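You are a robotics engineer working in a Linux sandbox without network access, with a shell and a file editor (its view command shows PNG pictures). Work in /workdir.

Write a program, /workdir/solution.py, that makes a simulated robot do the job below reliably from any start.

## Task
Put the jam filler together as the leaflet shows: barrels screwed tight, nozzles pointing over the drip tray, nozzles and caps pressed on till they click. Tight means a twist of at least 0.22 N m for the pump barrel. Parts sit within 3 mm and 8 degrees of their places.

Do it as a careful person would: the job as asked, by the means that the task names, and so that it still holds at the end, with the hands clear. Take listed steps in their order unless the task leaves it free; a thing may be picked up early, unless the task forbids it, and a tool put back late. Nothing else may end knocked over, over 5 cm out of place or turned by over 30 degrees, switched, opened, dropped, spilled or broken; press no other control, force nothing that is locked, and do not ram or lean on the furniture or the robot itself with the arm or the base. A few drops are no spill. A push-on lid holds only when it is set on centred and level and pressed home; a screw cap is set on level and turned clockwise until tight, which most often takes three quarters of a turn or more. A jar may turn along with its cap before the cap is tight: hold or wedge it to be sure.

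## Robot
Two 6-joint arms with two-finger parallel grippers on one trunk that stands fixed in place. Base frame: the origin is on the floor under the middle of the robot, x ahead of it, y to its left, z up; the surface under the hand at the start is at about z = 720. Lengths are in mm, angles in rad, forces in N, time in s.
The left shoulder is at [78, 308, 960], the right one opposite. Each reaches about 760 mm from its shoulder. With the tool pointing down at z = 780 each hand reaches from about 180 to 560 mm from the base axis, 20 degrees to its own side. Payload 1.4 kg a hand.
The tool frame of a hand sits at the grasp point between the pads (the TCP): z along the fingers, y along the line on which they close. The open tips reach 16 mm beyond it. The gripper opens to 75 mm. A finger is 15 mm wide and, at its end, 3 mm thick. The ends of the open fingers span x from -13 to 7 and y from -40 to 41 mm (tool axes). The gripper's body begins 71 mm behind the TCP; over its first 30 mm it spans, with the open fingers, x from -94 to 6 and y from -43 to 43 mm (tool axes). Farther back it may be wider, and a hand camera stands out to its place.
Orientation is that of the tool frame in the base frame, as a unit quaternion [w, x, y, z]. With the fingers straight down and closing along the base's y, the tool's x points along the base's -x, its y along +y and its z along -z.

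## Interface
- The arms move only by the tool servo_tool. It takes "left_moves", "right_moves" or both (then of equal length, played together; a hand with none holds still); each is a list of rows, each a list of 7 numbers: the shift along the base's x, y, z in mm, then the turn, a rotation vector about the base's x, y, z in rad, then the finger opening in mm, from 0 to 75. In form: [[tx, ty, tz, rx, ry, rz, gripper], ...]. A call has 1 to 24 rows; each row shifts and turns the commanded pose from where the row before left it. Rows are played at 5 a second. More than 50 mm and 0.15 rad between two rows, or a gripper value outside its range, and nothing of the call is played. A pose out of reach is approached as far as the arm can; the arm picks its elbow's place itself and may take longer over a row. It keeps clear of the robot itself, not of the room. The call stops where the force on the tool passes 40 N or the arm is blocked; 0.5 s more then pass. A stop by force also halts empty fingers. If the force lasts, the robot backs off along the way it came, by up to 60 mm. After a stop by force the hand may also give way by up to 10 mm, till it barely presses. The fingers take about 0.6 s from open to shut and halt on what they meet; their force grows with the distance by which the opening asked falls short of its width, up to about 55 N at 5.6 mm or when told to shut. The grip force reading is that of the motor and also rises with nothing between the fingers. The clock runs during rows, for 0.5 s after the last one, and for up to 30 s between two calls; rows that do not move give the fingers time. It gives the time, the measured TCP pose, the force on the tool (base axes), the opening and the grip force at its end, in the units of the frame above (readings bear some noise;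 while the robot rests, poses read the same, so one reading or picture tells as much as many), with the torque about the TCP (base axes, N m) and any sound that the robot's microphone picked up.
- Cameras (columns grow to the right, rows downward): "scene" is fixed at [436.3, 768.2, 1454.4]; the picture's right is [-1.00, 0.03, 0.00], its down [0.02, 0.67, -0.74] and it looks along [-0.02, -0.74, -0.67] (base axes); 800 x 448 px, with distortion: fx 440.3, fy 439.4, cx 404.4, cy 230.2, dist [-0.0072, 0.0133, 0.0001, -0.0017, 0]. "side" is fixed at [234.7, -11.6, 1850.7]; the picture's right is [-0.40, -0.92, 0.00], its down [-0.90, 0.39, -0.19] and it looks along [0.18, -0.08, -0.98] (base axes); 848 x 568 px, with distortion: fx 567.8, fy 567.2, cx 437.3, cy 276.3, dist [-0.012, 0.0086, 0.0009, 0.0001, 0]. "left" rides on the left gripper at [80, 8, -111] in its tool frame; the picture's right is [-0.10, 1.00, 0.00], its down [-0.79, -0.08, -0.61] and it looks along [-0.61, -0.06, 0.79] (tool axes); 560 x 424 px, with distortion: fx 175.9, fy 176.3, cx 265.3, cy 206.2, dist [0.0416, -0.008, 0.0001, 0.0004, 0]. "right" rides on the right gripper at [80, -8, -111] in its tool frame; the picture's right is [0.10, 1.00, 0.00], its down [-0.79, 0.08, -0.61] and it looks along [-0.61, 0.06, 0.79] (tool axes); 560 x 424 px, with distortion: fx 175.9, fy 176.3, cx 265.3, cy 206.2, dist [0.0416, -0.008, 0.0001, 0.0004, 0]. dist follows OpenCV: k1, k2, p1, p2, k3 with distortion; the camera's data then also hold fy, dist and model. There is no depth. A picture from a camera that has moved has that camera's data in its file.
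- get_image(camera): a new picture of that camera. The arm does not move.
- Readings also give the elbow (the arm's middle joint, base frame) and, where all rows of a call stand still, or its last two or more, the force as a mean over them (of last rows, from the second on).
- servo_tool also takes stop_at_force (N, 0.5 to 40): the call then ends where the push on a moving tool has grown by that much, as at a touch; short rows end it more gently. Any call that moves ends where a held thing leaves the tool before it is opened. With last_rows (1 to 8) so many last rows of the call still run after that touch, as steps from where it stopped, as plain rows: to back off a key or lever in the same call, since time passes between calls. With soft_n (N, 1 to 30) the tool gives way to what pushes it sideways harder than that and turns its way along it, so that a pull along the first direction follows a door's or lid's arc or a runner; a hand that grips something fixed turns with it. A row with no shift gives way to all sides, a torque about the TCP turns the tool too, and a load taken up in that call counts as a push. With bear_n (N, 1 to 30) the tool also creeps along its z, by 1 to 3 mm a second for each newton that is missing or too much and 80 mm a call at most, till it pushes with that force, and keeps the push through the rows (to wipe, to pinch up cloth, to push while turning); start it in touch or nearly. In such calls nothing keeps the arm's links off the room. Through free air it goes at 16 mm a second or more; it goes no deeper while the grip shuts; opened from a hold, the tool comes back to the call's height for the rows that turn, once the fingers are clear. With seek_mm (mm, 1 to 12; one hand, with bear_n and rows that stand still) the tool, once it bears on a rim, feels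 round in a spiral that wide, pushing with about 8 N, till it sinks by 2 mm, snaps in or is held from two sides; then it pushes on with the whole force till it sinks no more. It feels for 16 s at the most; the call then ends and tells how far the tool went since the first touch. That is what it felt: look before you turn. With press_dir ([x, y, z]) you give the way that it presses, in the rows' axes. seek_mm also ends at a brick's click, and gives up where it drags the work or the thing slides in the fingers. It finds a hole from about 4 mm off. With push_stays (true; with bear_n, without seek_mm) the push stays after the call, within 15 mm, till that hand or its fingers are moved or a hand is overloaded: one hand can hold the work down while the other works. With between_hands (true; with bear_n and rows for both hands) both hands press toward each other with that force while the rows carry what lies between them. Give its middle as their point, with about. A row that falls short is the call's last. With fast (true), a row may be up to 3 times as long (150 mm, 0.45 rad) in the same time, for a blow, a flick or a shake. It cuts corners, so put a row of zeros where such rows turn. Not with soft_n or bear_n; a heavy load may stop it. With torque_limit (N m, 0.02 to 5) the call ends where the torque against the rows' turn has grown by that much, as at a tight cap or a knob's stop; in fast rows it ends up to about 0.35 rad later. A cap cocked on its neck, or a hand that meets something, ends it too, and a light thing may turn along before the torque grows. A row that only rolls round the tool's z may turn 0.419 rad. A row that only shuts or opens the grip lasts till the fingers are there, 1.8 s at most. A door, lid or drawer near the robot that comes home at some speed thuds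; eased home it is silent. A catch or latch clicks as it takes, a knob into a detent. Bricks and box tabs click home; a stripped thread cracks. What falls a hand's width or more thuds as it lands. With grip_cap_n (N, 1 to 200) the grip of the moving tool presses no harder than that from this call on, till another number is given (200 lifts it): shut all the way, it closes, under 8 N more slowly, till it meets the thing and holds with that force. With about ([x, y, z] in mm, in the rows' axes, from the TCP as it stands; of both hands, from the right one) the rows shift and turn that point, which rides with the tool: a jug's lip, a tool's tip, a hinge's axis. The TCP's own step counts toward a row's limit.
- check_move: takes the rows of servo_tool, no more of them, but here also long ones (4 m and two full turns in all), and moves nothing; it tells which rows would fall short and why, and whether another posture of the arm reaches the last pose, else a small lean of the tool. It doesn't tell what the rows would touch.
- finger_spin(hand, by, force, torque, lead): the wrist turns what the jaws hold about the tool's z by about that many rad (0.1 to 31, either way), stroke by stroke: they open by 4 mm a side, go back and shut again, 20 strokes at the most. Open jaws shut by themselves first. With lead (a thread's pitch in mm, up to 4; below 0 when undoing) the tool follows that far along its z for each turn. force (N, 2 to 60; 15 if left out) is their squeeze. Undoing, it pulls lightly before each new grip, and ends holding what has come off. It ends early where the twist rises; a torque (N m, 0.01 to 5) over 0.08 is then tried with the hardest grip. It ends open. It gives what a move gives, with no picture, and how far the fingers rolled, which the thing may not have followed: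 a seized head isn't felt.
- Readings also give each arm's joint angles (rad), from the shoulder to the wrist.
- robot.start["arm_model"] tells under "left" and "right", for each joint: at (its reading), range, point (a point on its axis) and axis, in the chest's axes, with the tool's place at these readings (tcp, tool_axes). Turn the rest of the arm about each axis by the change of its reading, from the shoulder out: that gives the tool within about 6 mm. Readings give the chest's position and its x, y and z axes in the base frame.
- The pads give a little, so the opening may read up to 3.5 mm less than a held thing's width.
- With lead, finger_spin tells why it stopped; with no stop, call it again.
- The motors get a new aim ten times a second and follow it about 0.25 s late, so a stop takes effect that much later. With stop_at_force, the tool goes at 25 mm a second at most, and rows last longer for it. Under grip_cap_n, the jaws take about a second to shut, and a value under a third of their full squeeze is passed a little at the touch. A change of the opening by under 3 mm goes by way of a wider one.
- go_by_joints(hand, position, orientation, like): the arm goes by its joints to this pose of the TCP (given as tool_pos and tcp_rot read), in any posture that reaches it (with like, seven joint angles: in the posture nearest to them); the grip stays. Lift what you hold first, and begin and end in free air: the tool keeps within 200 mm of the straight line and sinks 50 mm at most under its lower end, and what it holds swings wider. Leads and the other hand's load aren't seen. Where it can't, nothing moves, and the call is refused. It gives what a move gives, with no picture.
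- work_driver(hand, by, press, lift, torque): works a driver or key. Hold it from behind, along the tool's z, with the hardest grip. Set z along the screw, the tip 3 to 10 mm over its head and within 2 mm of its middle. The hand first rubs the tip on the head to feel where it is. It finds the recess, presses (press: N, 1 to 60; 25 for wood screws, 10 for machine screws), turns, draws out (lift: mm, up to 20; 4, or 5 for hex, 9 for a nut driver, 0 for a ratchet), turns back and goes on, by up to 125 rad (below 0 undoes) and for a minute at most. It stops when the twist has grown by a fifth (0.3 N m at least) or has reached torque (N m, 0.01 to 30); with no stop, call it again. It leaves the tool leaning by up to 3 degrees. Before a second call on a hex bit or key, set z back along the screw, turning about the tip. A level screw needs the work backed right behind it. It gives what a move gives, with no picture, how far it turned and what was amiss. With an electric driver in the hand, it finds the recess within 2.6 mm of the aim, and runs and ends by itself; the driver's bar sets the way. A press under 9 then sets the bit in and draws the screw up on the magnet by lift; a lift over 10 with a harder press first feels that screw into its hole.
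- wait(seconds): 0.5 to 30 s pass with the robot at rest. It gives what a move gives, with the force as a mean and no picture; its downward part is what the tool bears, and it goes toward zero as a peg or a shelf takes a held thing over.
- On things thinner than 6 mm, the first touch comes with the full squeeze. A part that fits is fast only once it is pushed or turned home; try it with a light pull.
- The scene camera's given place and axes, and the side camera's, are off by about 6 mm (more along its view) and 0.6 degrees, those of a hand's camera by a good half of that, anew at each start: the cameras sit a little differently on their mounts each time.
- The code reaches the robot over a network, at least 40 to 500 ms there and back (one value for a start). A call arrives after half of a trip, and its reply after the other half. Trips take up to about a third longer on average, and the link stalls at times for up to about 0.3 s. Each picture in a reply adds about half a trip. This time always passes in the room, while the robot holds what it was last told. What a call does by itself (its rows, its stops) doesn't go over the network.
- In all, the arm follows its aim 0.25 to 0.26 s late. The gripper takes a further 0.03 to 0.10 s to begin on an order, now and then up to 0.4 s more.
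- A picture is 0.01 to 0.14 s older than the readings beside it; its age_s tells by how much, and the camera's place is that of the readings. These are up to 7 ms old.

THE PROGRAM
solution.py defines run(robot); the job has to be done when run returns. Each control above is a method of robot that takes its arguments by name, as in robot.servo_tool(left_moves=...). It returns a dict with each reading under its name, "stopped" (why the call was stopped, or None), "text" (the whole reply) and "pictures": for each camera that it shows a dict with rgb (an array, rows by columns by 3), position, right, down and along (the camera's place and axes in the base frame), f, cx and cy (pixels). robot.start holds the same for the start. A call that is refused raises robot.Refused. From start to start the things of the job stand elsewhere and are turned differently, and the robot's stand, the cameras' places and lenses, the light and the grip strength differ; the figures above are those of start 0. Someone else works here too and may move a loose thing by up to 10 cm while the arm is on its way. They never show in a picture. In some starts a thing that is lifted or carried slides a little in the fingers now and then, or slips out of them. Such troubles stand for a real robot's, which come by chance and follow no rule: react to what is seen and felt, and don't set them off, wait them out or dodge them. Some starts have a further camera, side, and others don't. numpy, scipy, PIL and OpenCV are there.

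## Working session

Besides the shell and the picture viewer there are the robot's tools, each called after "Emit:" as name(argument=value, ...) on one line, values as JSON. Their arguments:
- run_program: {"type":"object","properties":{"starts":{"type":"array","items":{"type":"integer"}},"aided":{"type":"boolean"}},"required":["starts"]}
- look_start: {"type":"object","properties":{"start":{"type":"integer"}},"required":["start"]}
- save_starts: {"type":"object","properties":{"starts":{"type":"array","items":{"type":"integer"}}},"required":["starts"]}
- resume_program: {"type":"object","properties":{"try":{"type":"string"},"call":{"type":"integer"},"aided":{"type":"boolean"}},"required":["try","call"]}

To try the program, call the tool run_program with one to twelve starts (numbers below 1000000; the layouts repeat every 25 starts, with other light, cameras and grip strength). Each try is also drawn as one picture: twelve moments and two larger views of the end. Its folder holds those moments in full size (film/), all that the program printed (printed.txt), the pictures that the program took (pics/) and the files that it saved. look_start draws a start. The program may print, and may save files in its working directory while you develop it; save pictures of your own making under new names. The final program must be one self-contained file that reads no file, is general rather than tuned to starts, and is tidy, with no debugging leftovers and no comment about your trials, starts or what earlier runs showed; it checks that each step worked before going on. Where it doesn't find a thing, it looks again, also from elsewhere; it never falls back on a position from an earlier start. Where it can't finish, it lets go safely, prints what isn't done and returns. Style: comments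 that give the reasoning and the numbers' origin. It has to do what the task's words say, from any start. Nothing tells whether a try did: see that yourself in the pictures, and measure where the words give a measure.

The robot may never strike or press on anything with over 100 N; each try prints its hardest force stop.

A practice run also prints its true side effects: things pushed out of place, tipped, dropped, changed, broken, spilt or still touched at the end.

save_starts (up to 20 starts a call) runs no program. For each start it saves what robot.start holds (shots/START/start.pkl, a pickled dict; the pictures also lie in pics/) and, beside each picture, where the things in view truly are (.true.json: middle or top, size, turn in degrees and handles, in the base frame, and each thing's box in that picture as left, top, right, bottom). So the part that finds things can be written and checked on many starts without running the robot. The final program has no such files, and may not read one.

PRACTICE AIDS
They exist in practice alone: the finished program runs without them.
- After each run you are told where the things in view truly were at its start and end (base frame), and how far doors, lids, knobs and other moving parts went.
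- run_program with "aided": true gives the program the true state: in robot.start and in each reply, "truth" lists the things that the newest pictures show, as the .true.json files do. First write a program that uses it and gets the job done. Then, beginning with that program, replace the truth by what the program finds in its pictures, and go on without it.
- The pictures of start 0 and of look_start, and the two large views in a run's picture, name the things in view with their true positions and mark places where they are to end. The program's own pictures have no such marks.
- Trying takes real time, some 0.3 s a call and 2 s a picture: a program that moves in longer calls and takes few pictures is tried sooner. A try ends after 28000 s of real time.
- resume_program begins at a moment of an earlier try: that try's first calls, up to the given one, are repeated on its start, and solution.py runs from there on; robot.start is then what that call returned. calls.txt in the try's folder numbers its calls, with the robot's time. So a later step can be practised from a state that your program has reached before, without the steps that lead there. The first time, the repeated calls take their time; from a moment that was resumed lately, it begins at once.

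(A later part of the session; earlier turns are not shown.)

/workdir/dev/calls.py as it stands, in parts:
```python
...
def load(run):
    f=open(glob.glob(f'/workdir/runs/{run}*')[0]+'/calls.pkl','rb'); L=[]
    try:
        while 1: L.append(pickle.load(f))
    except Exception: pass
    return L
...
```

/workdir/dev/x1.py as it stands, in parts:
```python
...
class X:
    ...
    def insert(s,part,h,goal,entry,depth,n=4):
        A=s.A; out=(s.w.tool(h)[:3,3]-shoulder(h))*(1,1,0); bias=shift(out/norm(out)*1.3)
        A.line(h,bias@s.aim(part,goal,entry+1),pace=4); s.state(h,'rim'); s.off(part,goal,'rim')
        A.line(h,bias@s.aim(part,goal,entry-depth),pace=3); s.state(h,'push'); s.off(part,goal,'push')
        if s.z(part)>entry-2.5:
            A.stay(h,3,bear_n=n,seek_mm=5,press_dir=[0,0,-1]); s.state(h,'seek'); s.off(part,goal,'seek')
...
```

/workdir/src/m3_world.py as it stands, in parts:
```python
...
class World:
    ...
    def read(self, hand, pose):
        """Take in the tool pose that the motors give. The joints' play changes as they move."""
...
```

```bash
cd /workdir; cat dev/calls.py dev/util.py dev/ed.py dev/replay.py; ls runs/020_start119 start0/pics shots | head -80
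```

```text
import pickle,sys,glob,numpy as np
def load(run):
    f=open(glob.glob(f'/workdir/runs/{run}*')[0]+'/calls.pkl','rb'); L=[]
    try:
        while 1: L.append(pickle.load(f))
    except Exception: pass
    return L
if __name__=='__main__':
    L=load(sys.argv[1])
    for i in range(int(sys.argv[2]),int(sys.argv[3]) if len(sys.argv)>3 else (0 if int(sys.argv[2])<0 else len(L))):
        n,k,r=L[i]; h='left' if 'left_moves' in k or k.get('hand')=='left' else 'right'
        if n=='get_image': print(i,n,k['camera']); continue
        m=np.array(k.get(h+'_moves',[[0]*7]))
        print(i,n[:5],h[0],len(m),m[:,:6].sum(0).round(1),m[-1,6],{a:b for a,b in k.items() if 'moves' not in a and n=='servo_tool'},'t',r['time_s'],r[h+'_tool_pos'],'F',r[h+'_ft_force'],'M',r[h+'_torque'],'w',r[h+'_width'],r[h+'_grasp_force'],(r['stopped'] or '')[:110],r.get('heard',''))
import sys; sys.path.insert(0,'/workdir/src')
from m4_find import *
import pickle,time
np.set_printoptions(precision=1,suppress=True,linewidth=170)
NAME={'drip tray':'tray','pump valve':'valve','seal ring':'ring','piston':'piston','push bar':'bar','jam hopper':'hopper','follower plate':'follower','hopper lid':'lid','pump barrel':'barrel','piston cap':'cap','filling nozzle':'nozzle'}
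def true_poses(truth):
    out=[]
    for t in truth:
        k=NAME[t['name']]; c=t['centre']; T=shift(c[0],c[1],t['foot_top_z'][0])@turn(2,np.radians(t['yaw']))
        if k=='nozzle': T=T@turn(2,np.pi/2)@shift(26.5,0,0)
        out.append((k,T))
    return out
def reading_pose(r,h):
    w,x,y,z=r[h+'_tcp_rot']; T=shift(r[h+'_tool_pos']); T[:3,:3]=Rotation.from_quat([x,y,z,w]).as_matrix(); return T
def overlay(w,view,scale=2,box=None,gain=None):
    e,miss,steep,things=w.last
    im=np.clip(view.rgb*(gain or 135/np.median(view.rgb)),0,255).astype(np.uint8)
    im=cv2.resize(im,None,fx=scale,fy=scale,interpolation=cv2.INTER_CUBIC)
    for p,m,s in zip(e.uv,miss,steep):
        cv2.circle(im,tuple(((p+.5)*scale*8-4).astype(int)),9,(0,255,0) if abs(m)<.8 and s>.035 else (255,0,255),-1,cv2.LINE_AA,3)
    if box: im=im[box[1]*scale:box[3]*scale,box[0]*scale:box[2]*scale]
    return im
def save(fn,ims,cols=2):
    if not isinstance(ims,list): ims=[ims]; cols=1
    H=max(i.shape[0] for i in ims);W=max(i.shape[1] for i in ims)
    ims=[np.pad(i,((0,H-i.shape[0]),(0,W-i.shape[1]),(0,0))) for i in ims]; ims+=[ims[0]*0]*(-len(ims)%cols)
    cv2.imwrite(fn,np.vstack([np.hstack(ims[i:i+cols]) for i in range(0,len(ims),cols)])[:,:,::-1])
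class EdgeStats:
    """regress edge offsets on the two face normals, per edge group"""
    def __init__(s): s.D={}
    def add(s,w,v,maxd=330):
        e,miss,steep,things=w.last; idx=e.columns[8]
        lum=lookup(v.image,e.uv-e.normal*1.2).mean(1)-lookup(v.image,e.uv+e.normal*1.2).mean(1)
        for i,t in enumerate(things):
            T=w.pose(t); R=T[:3,:3]; eye=apply(inv(T),v.pose[:3,3])
            for k in np.flatnonzero((e.owner==i)&(norm(e.point-v.pose[:3,3])<maxd)):
                row=t.shape.edges[idx[k]]; f1,f2=row[6:9],row[9:12]; g=e.gradient[k]@R; s_=eye-row[:3]
                cr=row[14]==0 and s_@f1>0 and s_@f2>0
                s.D.setdefault((str(t.kind if isinstance(t.kind,str) else t.kind[0]),t.shape.labels[idx[k]].split(' [')[0],'cr' if cr else 'si'),[]).append((miss[k],steep[k],e.weight[k],g@f1,g@f2,norm(g),lum[k],row[14]))
    def report(s,only=None):
        for key in sorted(s.D):
            if only and key[0] not in only: continue
            A=np.array(s.D[key]); m,st,wt=A[:,:3].T
            if wt.sum()<12: continue
            X=A[:,3:5] if A[0,7]==0 and key[2]=='cr' else A[:,3:6] if A[0,7]==0 else A[:,5:6]; x=np.zeros(X.shape[1]); ok=st>.03
            for _ in range(8):
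                r=m-X@x; W=wt*ok/(1+(r/.6)**2)**2; x=np.linalg.solve(X.T@(X*W[:,None])+np.eye(len(x))*2,X.T@(W*m))
            print(f"{key[0]:8}{key[1]:22}{key[2]} n{wt.sum():5.0f} hit {np.average(ok&(abs(m)<.8),weights=wt):.2f}>{np.average(ok&(abs(r)<.8),weights=wt):.2f} med {np.median(abs(r[ok])) if ok.any() else 9:.2f} st {np.median(st):.2f} lum {np.median(A[:,6]):+.2f}/{np.mean(A[:,6]>0):.1f} fix",np.array2string(x,precision=1))
def ortho(v,z,x0,x1,y0,y1,res):
    xs=np.arange(x1,x0,-res);ys=np.arange(y1,y0,-res)
    X=np.stack([xs[:,None]+0*ys[None],ys[None]+0*xs[:,None],np.full((len(xs),len(ys)),float(z))],-1)
    im=np.clip(lookup(v.image,v.project(X)[0])*130,0,255).astype(np.uint8).copy()
    for x in range(-(-x0//100)*100,x1,100): cv2.line(im,(0,int((x1-x)/res)),(8,int((x1-x)/res)),(255,255,0)); cv2.putText(im,str(x),(10,int((x1-x)/res)+4),0,.35,(255,255,0))
    for y in range(-(-y0//100)*100,y1,100): cv2.line(im,(int((y1-y)/res),0),(int((y1-y)/res),8),(255,255,0)); cv2.putText(im,str(y//100),(int((y1-y)/res)-6,20),0,.35,(255,255,0))
    return im
def sub(path,old,new):
    path=path if path.startswith('/') else '/workdir/src/'+path
    s=open(path).read(); assert s.count(old)==1,(path,old,s.count(old))
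    open(path,'w').write(s.replace(old,new))
def span(path,a,b,new):
    """replace from the start of a up to (not including) b"""
    path=path if path.startswith('/') else '/workdir/src/'+path
    s=open(path).read(); assert s.count(a)==1,(path,a,s.count(a)); i=s.index(a); j=len(s) if b is None else s.index(b,i+1)
    open(path,'w').write(s[:i]+new+s[j:])
"""replay a recorded run through the current code, leniently"""
from rig import *
import glob,calls
class End(Exception): pass
def sig(n,k):
    if n!='servo_tool': return n,k.get('camera')
    h='left' if 'left_moves' in k else 'right'
    return n,h,round(k[h+'_moves'][-1][6])==0,tuple(sorted(a for a in k if a in('bear_n','seek_mm','torque_limit','grip_cap_n')))
class Replay:
    Refused=End
    def __init__(s,run,n):
        s.dir=glob.glob(f'/workdir/runs/{run}*')[0]; s.L=calls.load(run); s.i=n
        pics=sorted((p for p in glob.glob(s.dir+'/pics/*.png') if not p.split('/')[-1].startswith('000')),key=lambda p:int(p.split('/')[-1].split('_')[0]))
        s.pic=dict(zip([i for i,l in enumerate(s.L) if l[0]=='get_image'],pics)); s.start=s.L[0][2]; s.last=s.L[n][2]; s.tap=None
    def __getattr__(s,name):
        def call(**k):
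            want=sig(name,k); plain=lambda g:g[0]=='go_by_joints' or g[0]=='servo_tool' and not g[3]
            j=s.i+1
            while j<len(s.L) and sig(*s.L[j][:2])!=want and (plain(sig(*s.L[j][:2])) or s.L[j][1].get('camera')=='scene') and not plain(want): j+=1
            if j>=len(s.L): raise End('end')
            if sig(*s.L[j][:2])!=want:
                if plain(want): s.tap.n=s.i-1; return dict(s.last,stopped=None)
                raise End(f'diverged at {s.i}: {want}')
            if name=='get_image' and j>s.i+1: s.job.arms.note(next(s.L[m][2] for m in range(j-1,0,-1) if s.L[m][0]!='get_image'))
            s.i=j; s.tap.n=j-1; r=s.L[j][2]
            if name=='get_image':
                c=k['camera']; return dict(r,pictures={c:dict(r['pictures'][c],rgb=cv2.imread(s.pic[j])[:,:,::-1])})
            s.last=r; return r
        return call
def setup(run,step,out='/tmp/rp'):
    d=glob.glob(f'/workdir/runs/{run}*')[0]; os.makedirs(out,exist_ok=True); os.chdir(out)
    job,n,_=pickle.load(open(f'{d}/cp_{step}.pkl','rb')); R=Replay(run,n); R.job=job; job.arms.robot=R.tap=Tap(R,n); R.tap.truth=R.last.get('truth')
    for t in job.world.things: t.shape=SHAPES[t.kind]
    job.fitted={STEPS[i]:p for i,p in enumerate(job.fitted.values())}
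    return job,R
runs/020_start119:
calls.pkl
calls.txt
cp_0.pkl
cp_1.pkl
cp_2.pkl
film.png
log.txt
moves.pkl
printed.txt
solution.py

shots:
0
1
10
11
12
13
14
15
16
17
18
19
2
20
21
22
23
24
3
4
5
6
7
8
9

start0/pics:
000_left.json
000_left.png
000_right.json
000_right.png
000_scene.json
000_scene.png
000_side.json
000_side.png
```

View /workdir/runs/020_start119/film.png

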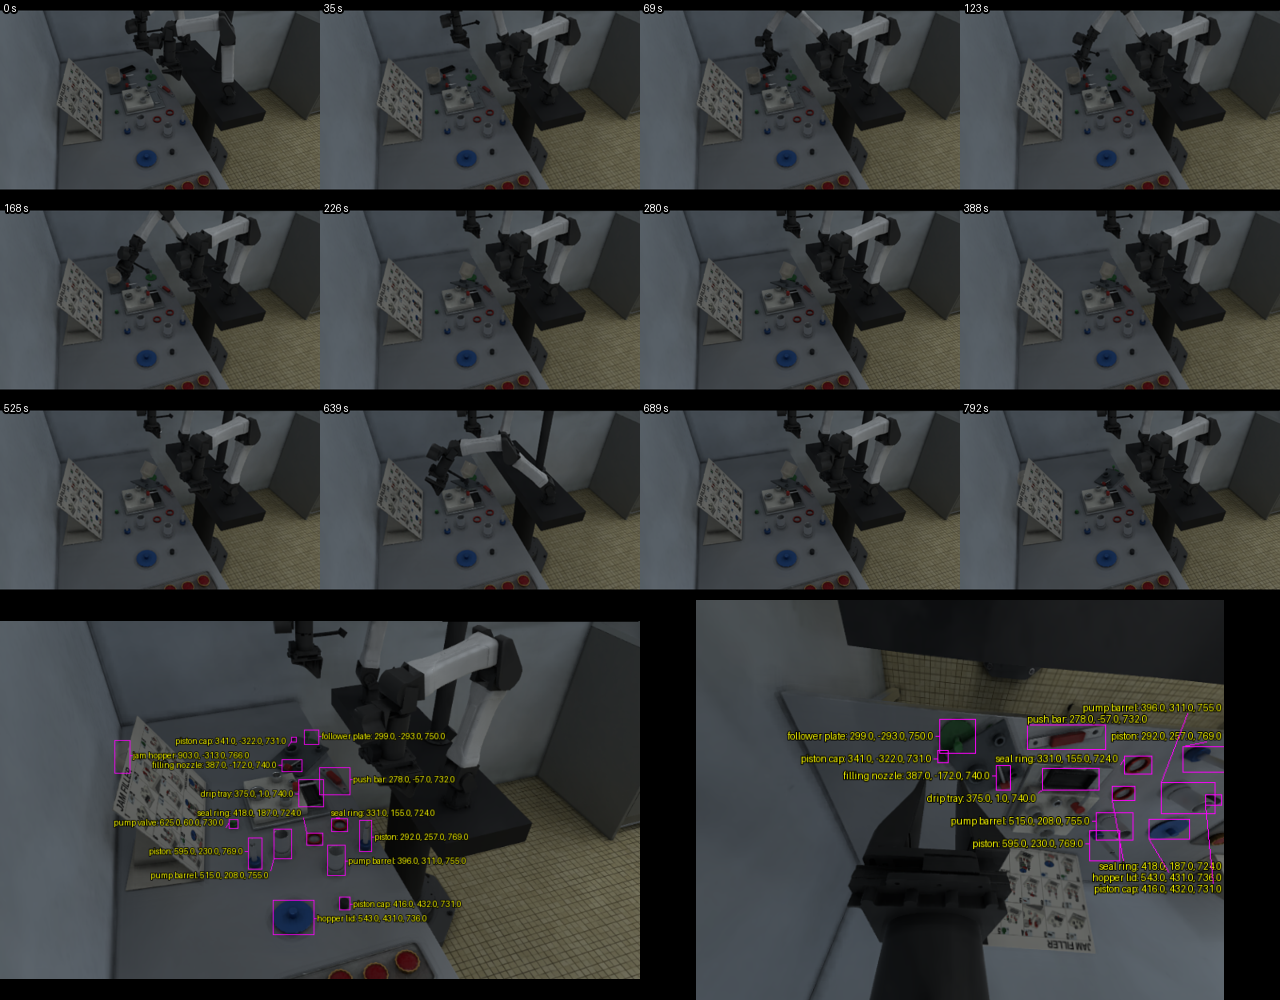

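```bash
cd /workdir; python dev/calls.py 020_start119 86 104 | cut -c1-250; python - <<'E'
import sys; sys.path.insert(0,'dev')
import calls
L=calls.load('020_start119')
prev={}
for i,(n,k,r) in enumerate(L[:112]):
    for t in r.get('truth') or []:
        if t['name'] in('jam hopper','filling nozzle','pump valve','push bar','follower plate') and i>84 and n=='get_image':
            print(i,k['camera'],t['name'],t['centre'],t['foot_top_z'],t['tilt'],t['yaw'])
E
```

```text
86 get_image right
87 servo r 14 [  97.6 -173.2  -30.2   -0.     0.    -1. ] 39.4 {} t 167.8 [519.2, -144.1, 814.3] F [-0.3, -0.8, 1.3] M [-0.01, 0.03, 0.01] w 39.5 0.2  
88 get_image right
89 get_image scene
90 servo r 2 [ -6.   -6.8 -35.4  -0.   -0.    0. ] 39.4 {} t 171.0 [510.2, -151.4, 775.8] F [0.0, -0.5, 0.6] M [0.06, 0.02, 0.02] w 39.5 0.1  
91 get_image right
92 servo r 3 [  0.7   0.1 -15.9  -0.   -0.   -0. ] 39.4 {} t 173.2 [514.7, -151.5, 758.6] F [-1.9, -0.9, 0.6] M [0.03, 0.04, -0.02] w 39.5 0.0  
93 servo r 1 [ 0.3 -0.3 -0.4 -0.  -0.  -0. ] 39.4 {} t 174.3 [515.9, -150.7, 758.8] F [-2.0, 0.1, 1.2] M [0.03, 0.0, 0.01] w 39.5 0.1  
94 servo r 1 [0. 0. 0. 0. 0. 0.] 0.0 {'grip_cap_n': 200} t 175.6 [516.3, -149.8, 758.8] F [-4.2, -1.2, 2.8] M [0.23, -0.07, -0.02] w 19.7 53.2  
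95 servo r 3 [-0.1  2.7 45.1  0.   0.   0. ] 0.0 {} t 177.1 [510.5, -148.5, 795.5] F [-0.1, -0.1, -6.6] M [0.17, 0.13, 0.01] w 19.7 53.3  
96 get_image right
97 servo r 11 [-9.54e+01  1.34e+02  2.22e+01 -0.00e+00 -1.00e-01  0.00e+00] 0.0 {} t 181.6 [418.4, -19.6, 828.9] F [-0.5, -0.7, 3.2] M [-0.03, 0.04, 0.02] w 19.4 53.6  
98 get_image right
99 servo r 2 [ -2.6   1.3 -12.6  -0.   -0.1  -0. ] 0.0 {} t 184.3 [417.8, -18.0, 819.0] F [-2.1, 0.0, 8.1] M [0.0, 0.05, 0.02] w 19.4 53.3  
100 get_image right
101 servo r 1 [ 1.3 -1.2 -3.6 -0.  -0.   0. ] 0.0 {} t 186.8 [418.5, -19.4, 817.8] F [-6.4, 1.7, 15.9] M [0.04, 0.13, -0.01] w 19.4 53.1  
102 servo r 1 [-1.8 -4.   7.2 -0.   0.   0. ] 0.0 {} t 187.9 [418.8, -19.1, 819.5] F [-3.9, -0.9, 2.8] M [0.01, -0.03, 0.0] w 19.4 52.6  
103 servo r 4 [ 0.4  0.4 62.6 -0.  -0.   0. ] 0.0 {'stop_at_force': 16.0} t 191.3 [419.2, -19.5, 878.5] F [-0.2, 0.6, -1.5] M [0.05, -0.05, 0.01] w 19.4 52.7  
86 right pump valve [373.0, -147.0, 730.0] [720.0, 740.0] 0 78.0
86 right pump valve [625.0, 60.0, 730.0] [720.0, 740.0] 0 26.0
86 right push bar [284.0, -54.0, 732.0] [720.0, 744.0] 0 111.0
86 right jam hopper [591.0, -210.0, 787.0] [728.0, 846.0] 0 -92.0
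86 right follower plate [336.0, -236.0, 750.0] [720.0, 780.0] 0 -70.0
86 right filling nozzle [491.0, -153.0, 747.0] [730.0, 764.0] 0 -92.0
88 right pump valve [373.0, -147.0, 730.0] [720.0, 740.0] 0 78.0
88 right pump valve [625.0, 60.0, 730.0] [720.0, 740.0] 0 26.0
88 right push bar [284.0, -54.0, 732.0] [720.0, 744.0] 0 111.0
88 right jam hopper [591.0, -210.0, 787.0] [728.0, 846.0] 0 -92.0
88 right follower plate [336.0, -236.0, 750.0] [720.0, 780.0] 0 -70.0
88 right filling nozzle [491.0, -153.0, 747.0] [730.0, 764.0] 0 -92.0
89 scene pump valve [373.0, -147.0, 730.0] [720.0, 740.0] 0 78.0
89 scene pump valve [625.0, 60.0, 730.0] [720.0, 740.0] 0 26.0
89 scene push bar [284.0, -54.0, 732.0] [720.0, 744.0] 0 111.0
89 scene jam hopper [591.0, -210.0, 787.0] [728.0, 846.0] 0 -92.0
89 scene follower plate [336.0, -236.0, 750.0] [720.0, 780.0] 0 -70.0
89 scene filling nozzle [491.0, -153.0, 747.0] [730.0, 764.0] 0 -92.0
91 right pump valve [373.0, -147.0, 730.0] [720.0, 740.0] 0 78.0
91 right pump valve [625.0, 60.0, 730.0] [720.0, 740.0] 0 26.0
91 right push bar [284.0, -54.0, 732.0] [720.0, 744.0] 0 111.0
91 right jam hopper [591.0, -210.0, 787.0] [728.0, 846.0] 0 -92.0
91 right follower plate [336.0, -236.0, 750.0] [720.0, 780.0] 0 -70.0
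91 right filling nozzle [491.0, -153.0, 747.0] [730.0, 764.0] 0 -92.0
96 right pump valve [373.0, -147.0, 730.0] [720.0, 740.0] 0 78.0
96 right pump valve [625.0, 60.0, 730.0] [720.0, 740.0] 0 26.0
96 right push bar [284.0, -54.0, 732.0] [720.0, 744.0] 0 111.0
96 right jam hopper [590.0, -213.0, 801.0] [730.0, 872.0] 12 -92.0
96 right follower plate [336.0, -236.0, 750.0] [720.0, 780.0] 0 -70.0
96 right filling nozzle [483.0, -153.0, 786.0] [764.0, 808.0] 8 -93.0
98 right pump valve [333.0, -178.0, 730.0] [720.0, 740.0] 0 126.0
98 right pump valve [625.0, 60.0, 730.0] [720.0, 740.0] 0 26.0
98 right push bar [278.0, -57.0, 732.0] [720.0, 744.0] 0 106.0
98 right jam hopper [385.0, -161.0, 820.0] [743.0, 896.0] 40 -142.0
98 right follower plate [336.0, -236.0, 750.0] [720.0, 780.0] 0 -70.0
98 right filling nozzle [396.0, -25.0, 820.0] [800.0, 840.0] 4 -92.0
100 right pump valve [333.0, -178.0, 730.0] [720.0, 740.0] 0 126.0
100 right pump valve [625.0, 60.0, 730.0] [720.0, 740.0] 0 26.0
100 right push bar [278.0, -57.0, 732.0] [720.0, 744.0] 0 106.0
100 right jam hopper [378.0, -151.0, 830.0] [748.0, 912.0] 39 -139.0
100 right follower plate [336.0, -236.0, 750.0] [720.0, 780.0] 0 -70.0
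100 right filling nozzle [395.0, -23.0, 808.0] [791.0, 826.0] 1 -92.0
105 scene pump valve [333.0, -178.0, 730.0] [720.0, 740.0] 0 126.0
105 scene pump valve [625.0, 60.0, 730.0] [720.0, 740.0] 0 26.0
105 scene push bar [278.0, -57.0, 732.0] [720.0, 744.0] 0 106.0
105 scene jam hopper [386.0, -163.0, 817.0] [742.0, 892.0] 41 -143.0
105 scene follower plate [336.0, -236.0, 750.0] [720.0, 780.0] 0 -70.0
105 scene filling nozzle [229.0, -337.0, 995.0] [956.0, 1034.0] 44 -76.0
107 left pump valve [333.0, -178.0, 730.0] [720.0, 740.0] 0 126.0
107 left pump valve [625.0, 60.0, 730.0] [720.0, 740.0] 0 26.0
107 left push bar [278.0, -57.0, 732.0] [720.0, 744.0] 0 106.0
107 left jam hopper [386.0, -163.0, 817.0] [742.0, 892.0] 41 -143.0
107 left follower plate [336.0, -236.0, 750.0] [720.0, 780.0] 0 -70.0
107 left filling nozzle [228.0, -337.0, 995.0] [956.0, 1034.0] 44 -76.0
110 right pump valve [333.0, -178.0, 730.0] [720.0, 740.0] 0 126.0
110 right pump valve [625.0, 60.0, 730.0] [720.0, 740.0] 0 26.0
110 right push bar [278.0, -57.0, 732.0] [720.0, 744.0] 0 106.0
110 right jam hopper [386.0, -163.0, 817.0] [742.0, 892.0] 41 -143.0
110 right follower plate [336.0, -236.0, 750.0] [720.0, 780.0] 0 -70.0
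110 right filling nozzle [419.0, -124.0, 937.0] [901.0, 974.0] 36 -54.0
```

```bash
cd /workdir; cat > dev/st3.py <<'E'
import sys,glob; sys.path.insert(0,'/workdir/dev')
import calls,numpy as np,re
np.set_printoptions(precision=1,suppress=True,linewidth=200)
for d in sorted(glob.glob('/workdir/runs/0%s*'%sys.argv[1])):
    run=d.split('/')[-1]; L=calls.load(run); log=open(d+'/log.txt').read().split('\n')
    for l in log:
        m=re.match(r'(\d+) ### \d+ nozzle (\w+) tilt (\S+)',l)
        if not m: continue
        i=int(m[1]); h=m[2]
        g=next((j for j in range(i,len(L)) if L[j][1].get('grip_cap_n')==200),None)
        if g is None: continue
        def hop(rng):
            for j in rng:
                if L[j][0]=='get_image':
                    for t in L[j][2].get('truth') or []:
                        if t['name']=='jam hopper': return np.array(t['centre']+[t['tilt'],t['yaw']])
        a,b=hop(range(g,0,-1)),hop(range(g,len(L)))
        p=[np.array(L[j][2][h+'_tool_pos']) for j in (g-1,g,g+1)]
        print(run[-3:],h[0],m[3],'hop',b-a,'grip d',p[1]-p[0],'F',L[g][2][h+'_ft_force'],'M',L[g][2][h+'_torque'],'lift',p[2]-p[1],'F',L[g+1][2][h+'_ft_force'])
E
python dev/st3.py 18; python dev/st3.py 20
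```

```text
100 r 35 hop [0. 0. 0. 0. 0.] grip d [ 0.8 -0.1 -0.1] F [0.5, -0.2, 3.1] M [0.02, 0.07, 0.03] lift [ 1.   0.1 41.8] F [-0.4, -0.4, -2.1]
100 r 35 hop [0. 0. 0. 0. 0.] grip d [ 0.1 -0.9 -0.3] F [0.9, 0.3, 0.0] M [0.01, 0.05, -0.05] lift [ 3.2  2.2 44.2] F [-0.3, 0.1, -2.3]
101 r 35 hop [0. 0. 0. 0. 0.] grip d [ 2.2 -0.6  0.3] F [-3.4, -0.2, 0.7] M [0.0, -0.03, 0.0] lift [ 3.6 -0.4 40.2] F [0.1, 0.3, -1.4]
101 r 35 hop [0. 0. 0. 0. 0.] grip d [ 0.5  0.2 -0.3] F [0.6, -0.3, 2.3] M [0.01, 0.01, 0.03] lift [ 2.   0.4 40.2] F [-0.5, -0.3, -1.4]
102 r 35 hop [0. 0. 0. 0. 0.] grip d [ 0.9  0.2 -0.3] F [0.7, -0.5, 3.6] M [0.02, 0.06, 0.04] lift [ 3.   0.2 42.5] F [0.5, -0.3, -2.0]
102 r 35 hop [0. 0. 0. 0. 0.] grip d [ 1.2 -0.8 -0.2] F [0.6, 1.2, 4.8] M [0.01, 0.11, 0.03] lift [ 2.9  0.1 44.3] F [0.3, 0.1, -2.0]
103 r 35 hop [0. 0. 0. 0. 0.] grip d [ 0.5 -0.3 -0.1] F [-2.8, 1.0, 3.1] M [-0.03, 0.06, -0.01] lift [ 2.8 -0.2 43.2] F [-0.4, 0.2, -2.9]
103 r 35 hop [0. 0. 0. 0. 0.] grip d [ 0.6  0.3 -0.1] F [0.7, 0.1, 1.9] M [0.02, 0.08, 0.03] lift [ 2.6  0.3 43.1] F [-0.4, 0.5, -1.8]
104 r 35 hop [0. 0. 0. 0. 0.] grip d [-0.1 -1.2 -0.1] F [0.6, 0.4, 1.4] M [0.01, 0.04, -0.03] lift [ 4.2  0.1 41.9] F [0.1, 0.2, -1.5]
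104 r 35 hop [0. 0. 0. 0. 0.] grip d [-0.1 -0.4  0.1] F [-1.0, 0.1, 1.2] M [0.03, 0.02, 0.0] lift [ 2.3  0.7 41.7] F [-0.1, 0.5, -2.0]
105 r 35 hop [0. 0. 0. 0. 0.] grip d [ 0.1 -0.3 -0.4] F [-0.5, 0.4, 1.7] M [0.03, 0.05, 0.01] lift [ 2.  -0.1 43.6] F [0.3, -0.1, -1.3]
105 r 35 hop [0. 0. 0. 0. 0.] grip d [ 0.8 -1.7  0.1] F [0.3, 0.9, 2.2] M [-0.07, 0.04, 0.04] lift [ 2.1 -0.1 44.5] F [0.0, 0.9, -1.7]
106 l 35 hop [0. 0. 0. 0. 0.] grip d [ 0.2 -0.4 -0.1] F [1.4, -1.0, 1.2] M [0.03, 0.05, -0.03] lift [ 0.8  1.2 41.9] F [-0.8, -0.5, -1.7]
106 r 35 hop [0. 0. 0. 0. 0.] grip d [ 0.4 -0.3  0.1] F [-1.1, 0.4, 1.0] M [-0.02, 0.04, -0.02] lift [ 2.7  1.6 44.6] F [0.2, 0.5, -1.8]
107 r 35 hop [0. 0. 0. 0. 0.] grip d [ 0.5 -0.2 -0.4] F [-0.4, 0.7, 4.3] M [-0.04, 0.02, -0.03] lift [ 3.  -0.3 42.6] F [0.2, 0.0, -2.2]
107 r 35 hop [0. 0. 0. 0. 0.] grip d [ 0.5  0.1 -0.2] F [-0.1, 0.2, 2.3] M [-0.01, 0.04, -0.01] lift [ 1.8  0.7 42.6] F [0.1, -0.6, -1.6]
108 r 30 hop [0. 0. 0. 0. 0.] grip d [ 0.8 -0.2  0.5] F [-2.9, -0.1, 0.5] M [0.03, 0.03, 0.02] lift [ 1.4  0.4 42.1] F [0.5, -0.1, -1.8]
108 r 35 hop [0. 0. 0. 0. 0.] grip d [ 0.4  0.1 -0.5] F [0.7, 1.6, 2.5] M [0.01, 0.03, 0.03] lift [ 1.7  1.3 42.6] F [-0.2, -0.1, -1.7]
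109 r 35 hop [0. 0. 0. 0. 0.] grip d [ 0.3  0.1 -0.2] F [-2.8, 0.3, 2.6] M [-0.04, 0.06, -0.02] lift [ 0.2 -0.7 43.6] F [0.2, 0.1, -1.3]
109 r 35 hop [0. 0. 0. 0. 0.] grip d [ 0.5 -0.1 -0.2] F [-0.8, 0.3, 1.7] M [0.02, 0.11, 0.03] lift [-0.5  1.2 42.1] F [-0.4, -0.2, -1.4]
110 r 35 hop [0. 0. 0. 0. 0.] grip d [ 0.4 -0.7  0.1] F [-0.2, -0.2, 3.0] M [-0.03, 0.04, 0.06] lift [ 0.9 -0.2 43.8] F [-0.2, -0.2, -1.5]
110 r 35 hop [0. 0. 0. 0. 0.] grip d [ 1.8 -0.3  0.3] F [-4.0, -1.7, 0.8] M [0.08, -0.02, 0.03] lift [ 2.1 -0.4 42. ] F [0.1, 0.4, -1.8]
111 r 35 hop [0. 0. 0. 0. 0.] grip d [0.3 0.7 0.5] F [-2.5, -0.7, 0.3] M [0.0, 0.02, 0.03] lift [ 3.5 -0.4 44.4] F [0.0, 0.1, -2.1]
111 r 35 hop [0. 0. 0. 0. 0.] grip d [ 1.  -0.1 -0.1] F [-1.8, -1.0, 2.3] M [0.01, 0.01, 0.0] lift [ 1.2  0.5 42.3] F [0.1, -0.3, -1.9]
112 r 35 hop [0. 0. 0. 0. 0.] grip d [0.1 0.7 0. ] F [0.4, -0.5, 1.9] M [0.01, 0.06, 0.03] lift [ 2.5  0.5 43.9] F [0.4, -0.7, -1.8]
112 l 45 hop [0. 0. 0. 0. 0.] grip d [ 0.5 -0.1 -0.9] F [1.5, 0.4, 0.5] M [0.03, 0.06, -0.04] lift [ 1.6 -1.7 41.9] F [1.0, -0.5, -1.9]
113 r 35 hop [0. 0. 0. 0. 0.] grip d [ 0.2 -0.5 -0.5] F [-0.9, 0.7, 0.5] M [-0.01, 0.02, -0.03] lift [ 3.4 -1.4 44.7] F [0.6, 0.1, -1.6]
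113 r 35 hop [0. 0. 0. 0. 0.] grip d [1.2 0.4 0.1] F [-3.5, -0.3, 0.1] M [0.04, 0.0, 0.04] lift [ 3.   0.4 43.5] F [0.2, 0.1, -2.0]
114 l 30 hop [0. 0. 0. 0. 0.] grip d [0.7 0.2 0.1] F [-2.7, 2.2, 2.8] M [0.02, 0.02, -0.02] lift [ 2.6 -1.8 40. ] F [-0.5, 0.1, -2.2]
114 r 35 hop [0. 0. 0. 0. 0.] grip d [ 0.3 -0.2  0.2] F [-2.5, 0.4, 0.7] M [-0.02, 0.06, -0.03] lift [ 2.   0.1 42.1] F [-0.8, -0.3, -1.9]
115 l 30 hop [0. 0. 0. 0. 0.] grip d [ 1.  -1.7  1. ] F [-3.5, 3.8, 1.3] M [-0.04, -0.01, 0.0] lift [ 0.1  0.6 40.4] F [-0.4, 0.7, -1.0]
115 l 30 hop [0. 0. 0. 0. 0.] grip d [ 1.  -1.7  1. ] F [-3.5, 3.8, 1.3] M [-0.04, -0.01, 0.0] lift [ 0.1  0.6 40.4] F [-0.4, 0.7, -1.0]
115 r 35 hop [0. 0. 0. 0. 0.] grip d [0.6 1.6 0.4] F [-1.1, 0.0, 1.1] M [0.01, 0.03, 0.05] lift [ 4.   0.8 44.8] F [0.1, 0.5, -1.1]
116 l 35 hop [ 0. -1.  0.  0.  0.] grip d [ 1.2 -0.1  1.8] F [-4.7, 4.0, 0.4] M [-0.01, 0.0, -0.02] lift [ 0.6 -1.8 41. ] F [0.5, -0.6, -1.8]
116 r 35 hop [0. 0. 0. 0. 0.] grip d [ 0.6  0.5 -0.2] F [0.1, -0.5, 0.3] M [-0.03, 0.05, -0.03] lift [ 3.8  0.1 45.3] F [-0.1, 0.3, -2.4]
117 r 35 hop [0. 0. 0. 0. 0.] grip d [0.4 0.2 0.2] F [-4.0, 0.9, 0.4] M [-0.03, -0.04, -0.01] lift [ 1.6  0.1 42.4] F [-0.5, -0.9, -1.9]
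117 l 40 hop [1. 0. 0. 0. 0.] grip d [ 0.1 -0.3  1.3] F [2.7, -1.3, -0.1] M [0.03, 0.01, 0.02] lift [ 3.1 -1.9 44.3] F [-1.3, 0.7, -0.9]
118 r 35 hop [0. 0. 0. 0. 0.] grip d [1.1 0.4 0.5] F [-2.4, -0.2, 1.5] M [-0.02, -0.03, -0.06] lift [ 4.   1.1 45.6] F [-1.0, 0.6, -2.6]
118 r 35 hop [0. 0. 0. 0. 0.] grip d [ 1.  -0.5  0.2] F [0.3, 0.1, 2.4] M [0.01, 0.07, 0.02] lift [ 1.5  0.1 42.6] F [0.3, -0.6, -1.3]
119 r 35 hop [-3. -2.  0.  0. -1.] grip d [0.4 0.3 0.2] F [-0.8, -0.8, 3.0] M [0.0, 0.04, 0.04] lift [ 3.7 -2.4 42.9] F [0.6, 0.7, -1.8]
119 r 35 hop [-1. -3. 14. 12.  0.] grip d [0.4 0.9 0. ] F [-4.2, -1.2, 2.8] M [0.23, -0.07, -0.02] lift [-5.8  1.3 36.7] F [-0.1, -0.1, -6.6]
121 r 35 hop [0. 0. 0. 0. 0.] grip d [ 0.9 -0.2 -0.1] F [-0.2, 0.8, 3.2] M [-0.03, 0.05, -0.01] lift [ 3.6 -0.2 42.5] F [-0.2, -0.4, -2.5]
121 r 35 hop [-1.  0.  0.  0.  0.] grip d [ 0.5 -0.8 -0.1] F [-2.2, -1.3, 0.5] M [0.02, -0.01, 0.02] lift [ 1.2  1.9 42.5] F [0.5, 0.5, -1.1]
122 r 35 hop [0. 0. 0. 0. 0.] grip d [ 0.5  0.  -0.3] F [-0.4, -0.1, 1.9] M [0.03, 0.07, 0.01] lift [ 2.   1.3 41.7] F [0.6, 0.7, -1.6]
122 r 35 hop [0. 0. 0. 0. 0.] grip d [-0.5 -0.5 -0.6] F [2.2, 0.5, 0.3] M [0.03, 0.03, 0.03] lift [ 2.3  1.2 41.3] F [2.9, 1.4, -1.1]
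123 r 35 hop [0. 0. 0. 0. 0.] grip d [0.4 0.2 0.2] F [0.0, -0.4, 0.9] M [-0.01, 0.03, 0.0] lift [ 2.3 -0.1 42.6] F [0.7, -0.2, -2.1]
123 r 35 hop [0. 0. 0. 0. 0.] grip d [ 0.8  0.2 -0.6] F [-2.5, -1.2, 1.4] M [0.0, 0.07, 0.02] lift [ 1.9  0.2 44.3] F [-0.6, 0.5, -1.8]
124 r 35 hop [0. 0. 0. 0. 0.] grip d [ 0.4 -0.2 -0.2] F [-0.7, -0.6, 0.6] M [0.0, 0.07, 0.04] lift [ 2.2  0.4 43.1] F [1.0, -1.0, -1.9]
124 r 35 hop [0. 0. 0. 0. 0.] grip d [ 0.  -0.4 -0.2] F [0.4, -0.5, 0.3] M [0.01, 0.02, 0.0] lift [ 1.4  1.3 42.6] F [0.6, 0.9, -2.2]
```

```bash
cd /workdir; grep -H "slipped\|heard\|left the tool" runs/0{18,20}*/log.txt | cut -c6-220; echo; grep -c SLID runs/0{18,20}*/log.txt | tr '\n' ' ' | sed 's#runs/##g;s#/log.txt##g'; echo; grep -H SLID runs/020*/log.txt | grep -v valve | cut -c15-200
```

```text
018_start101/log.txt:178    stop stopped in row 8 (left hand): the held thing left the tool; the commanded pose is now the 
018_start101/log.txt:178 TROUBLE the ring slipped out of the fingers [([604.0, 289.0, 724.0], [720.0, 728.0], 0), ([463.0, 145.0, 724.0], [720.0, 728.0], 0)]
018_start101/log.txt:257    stop stopped in row 15 (right hand): the held thing left the tool; the commanded pose is now th
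018_start101/log.txt:257    heard thud
018_start101/log.txt:257 TROUBLE the ring slipped out of the fingers [([515.0, 11.0, 769.0], [765.0, 773.0], 0), ([410.0, -148.0, 735.0], [731.0, 739.0], 0)]
018_start111/log.txt:156    stop stopped in row 3 (left hand): the held thing left the tool; the commanded pose is now the 
018_start111/log.txt:156 TROUBLE the valve slipped out of the fingers [([260.0, 28.0, 730.0], [720.0, 740.0], 0), ([464.0, 61.0, 775.0], [765.0, 785.0], 0)]
020_start121/log.txt:270    stop stopped in row 1 (left hand): the held thing left the tool; the commanded pose is now the 
020_start121/log.txt:270 TROUBLE the barrel slipped out of the fingers [([577.0, 264.0, 755.0], [720.0, 790.0], 0), ([548.0, 537.0, 755.0], [720.0, 790.0], 0)]
020_start121/log.txt:579 TROUBLE the bar slipped out of the fingers [([348.0, 95.0, 732.0], [720.0, 744.0], 0)]
020_start121/log.txt:580    stop stopped in row 1 (left hand): the held thing left the tool; the commanded pose is now the 

018_start100:3 018_start101:2 018_start102:3 018_start103:2 018_start104:2 018_start105:6 018_start106:3 018_start107:3 018_start108:1 018_start109:1 018_start110:3 018_start111:3 020_start112:0 020_start113:9 020_start114:2 020_start115:3 020_start116:8 020_start117:0 020_start118:2 020_start119:2 020_start121:1 020_start122:0 020_start123:7 020_start124:4 
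113/log.txt:36    SLID tray 27/0.59>27/0.93 [ 2.1  0.2  0.4 -0.2  0.6 -0.2] d[-2.7 -3.3] z26 tilt1
113/log.txt:786    SLID follower 15/0.40>20/0.58 [ -6.8  -0.    0.6  -0.1 -11.6   0. ] d[-6.7 -3.5] z98 tilt1
114/log.txt:36    SLID tray 27/0.56>26/0.88 [-1.  -0.2 -0.3  0.5  1.  -0.5] d[3.9 2.9] z25 tilt0
114/log.txt:464    SLID piston 59/0.42>59/0.93 [-3.4  1.1  3.1 -0.8 -1.7  0.4] d[3.1 4.7] z140 tilt3
116/log.txt:65    SLID nozzle 38/0.33>36/0.90 [-5.8  0.   0.   0.  -5.6  0.2] d[-1.1  9.3] z49 tilt1
116/log.txt:743    SLID hopper 66/0.57>65/0.69 [-1.5 -0.   2.4 -0.  -0.3 -0.1] d[-3.1  8.3] z67 tilt1
119/log.txt:96    SLID nozzle 33/0.20>35/0.88 [-0.1 -0.3 -4.6 -0.   5.4  0. ] d[4.9 2.1] z44 tilt8
119/log.txt:98    SLID nozzle 31/0.36>28/0.74 [-2.4  0.   1.5  0.2  4.1  0.1] d[5.  5.8] z80 tilt4
121/log.txt:800    SLID lid 48/0.66>48/0.91 [-1.9 -0.2  1.6 -0.   1.3  0.1] d[-1.4  3.9] z155 tilt0
123/log.txt:697    SLID hopper 66/0.49>70/0.82 [-0.6 -0.2  2.   0.1  0.1 -0.2] d[-3.   6.9] z77 tilt2
```

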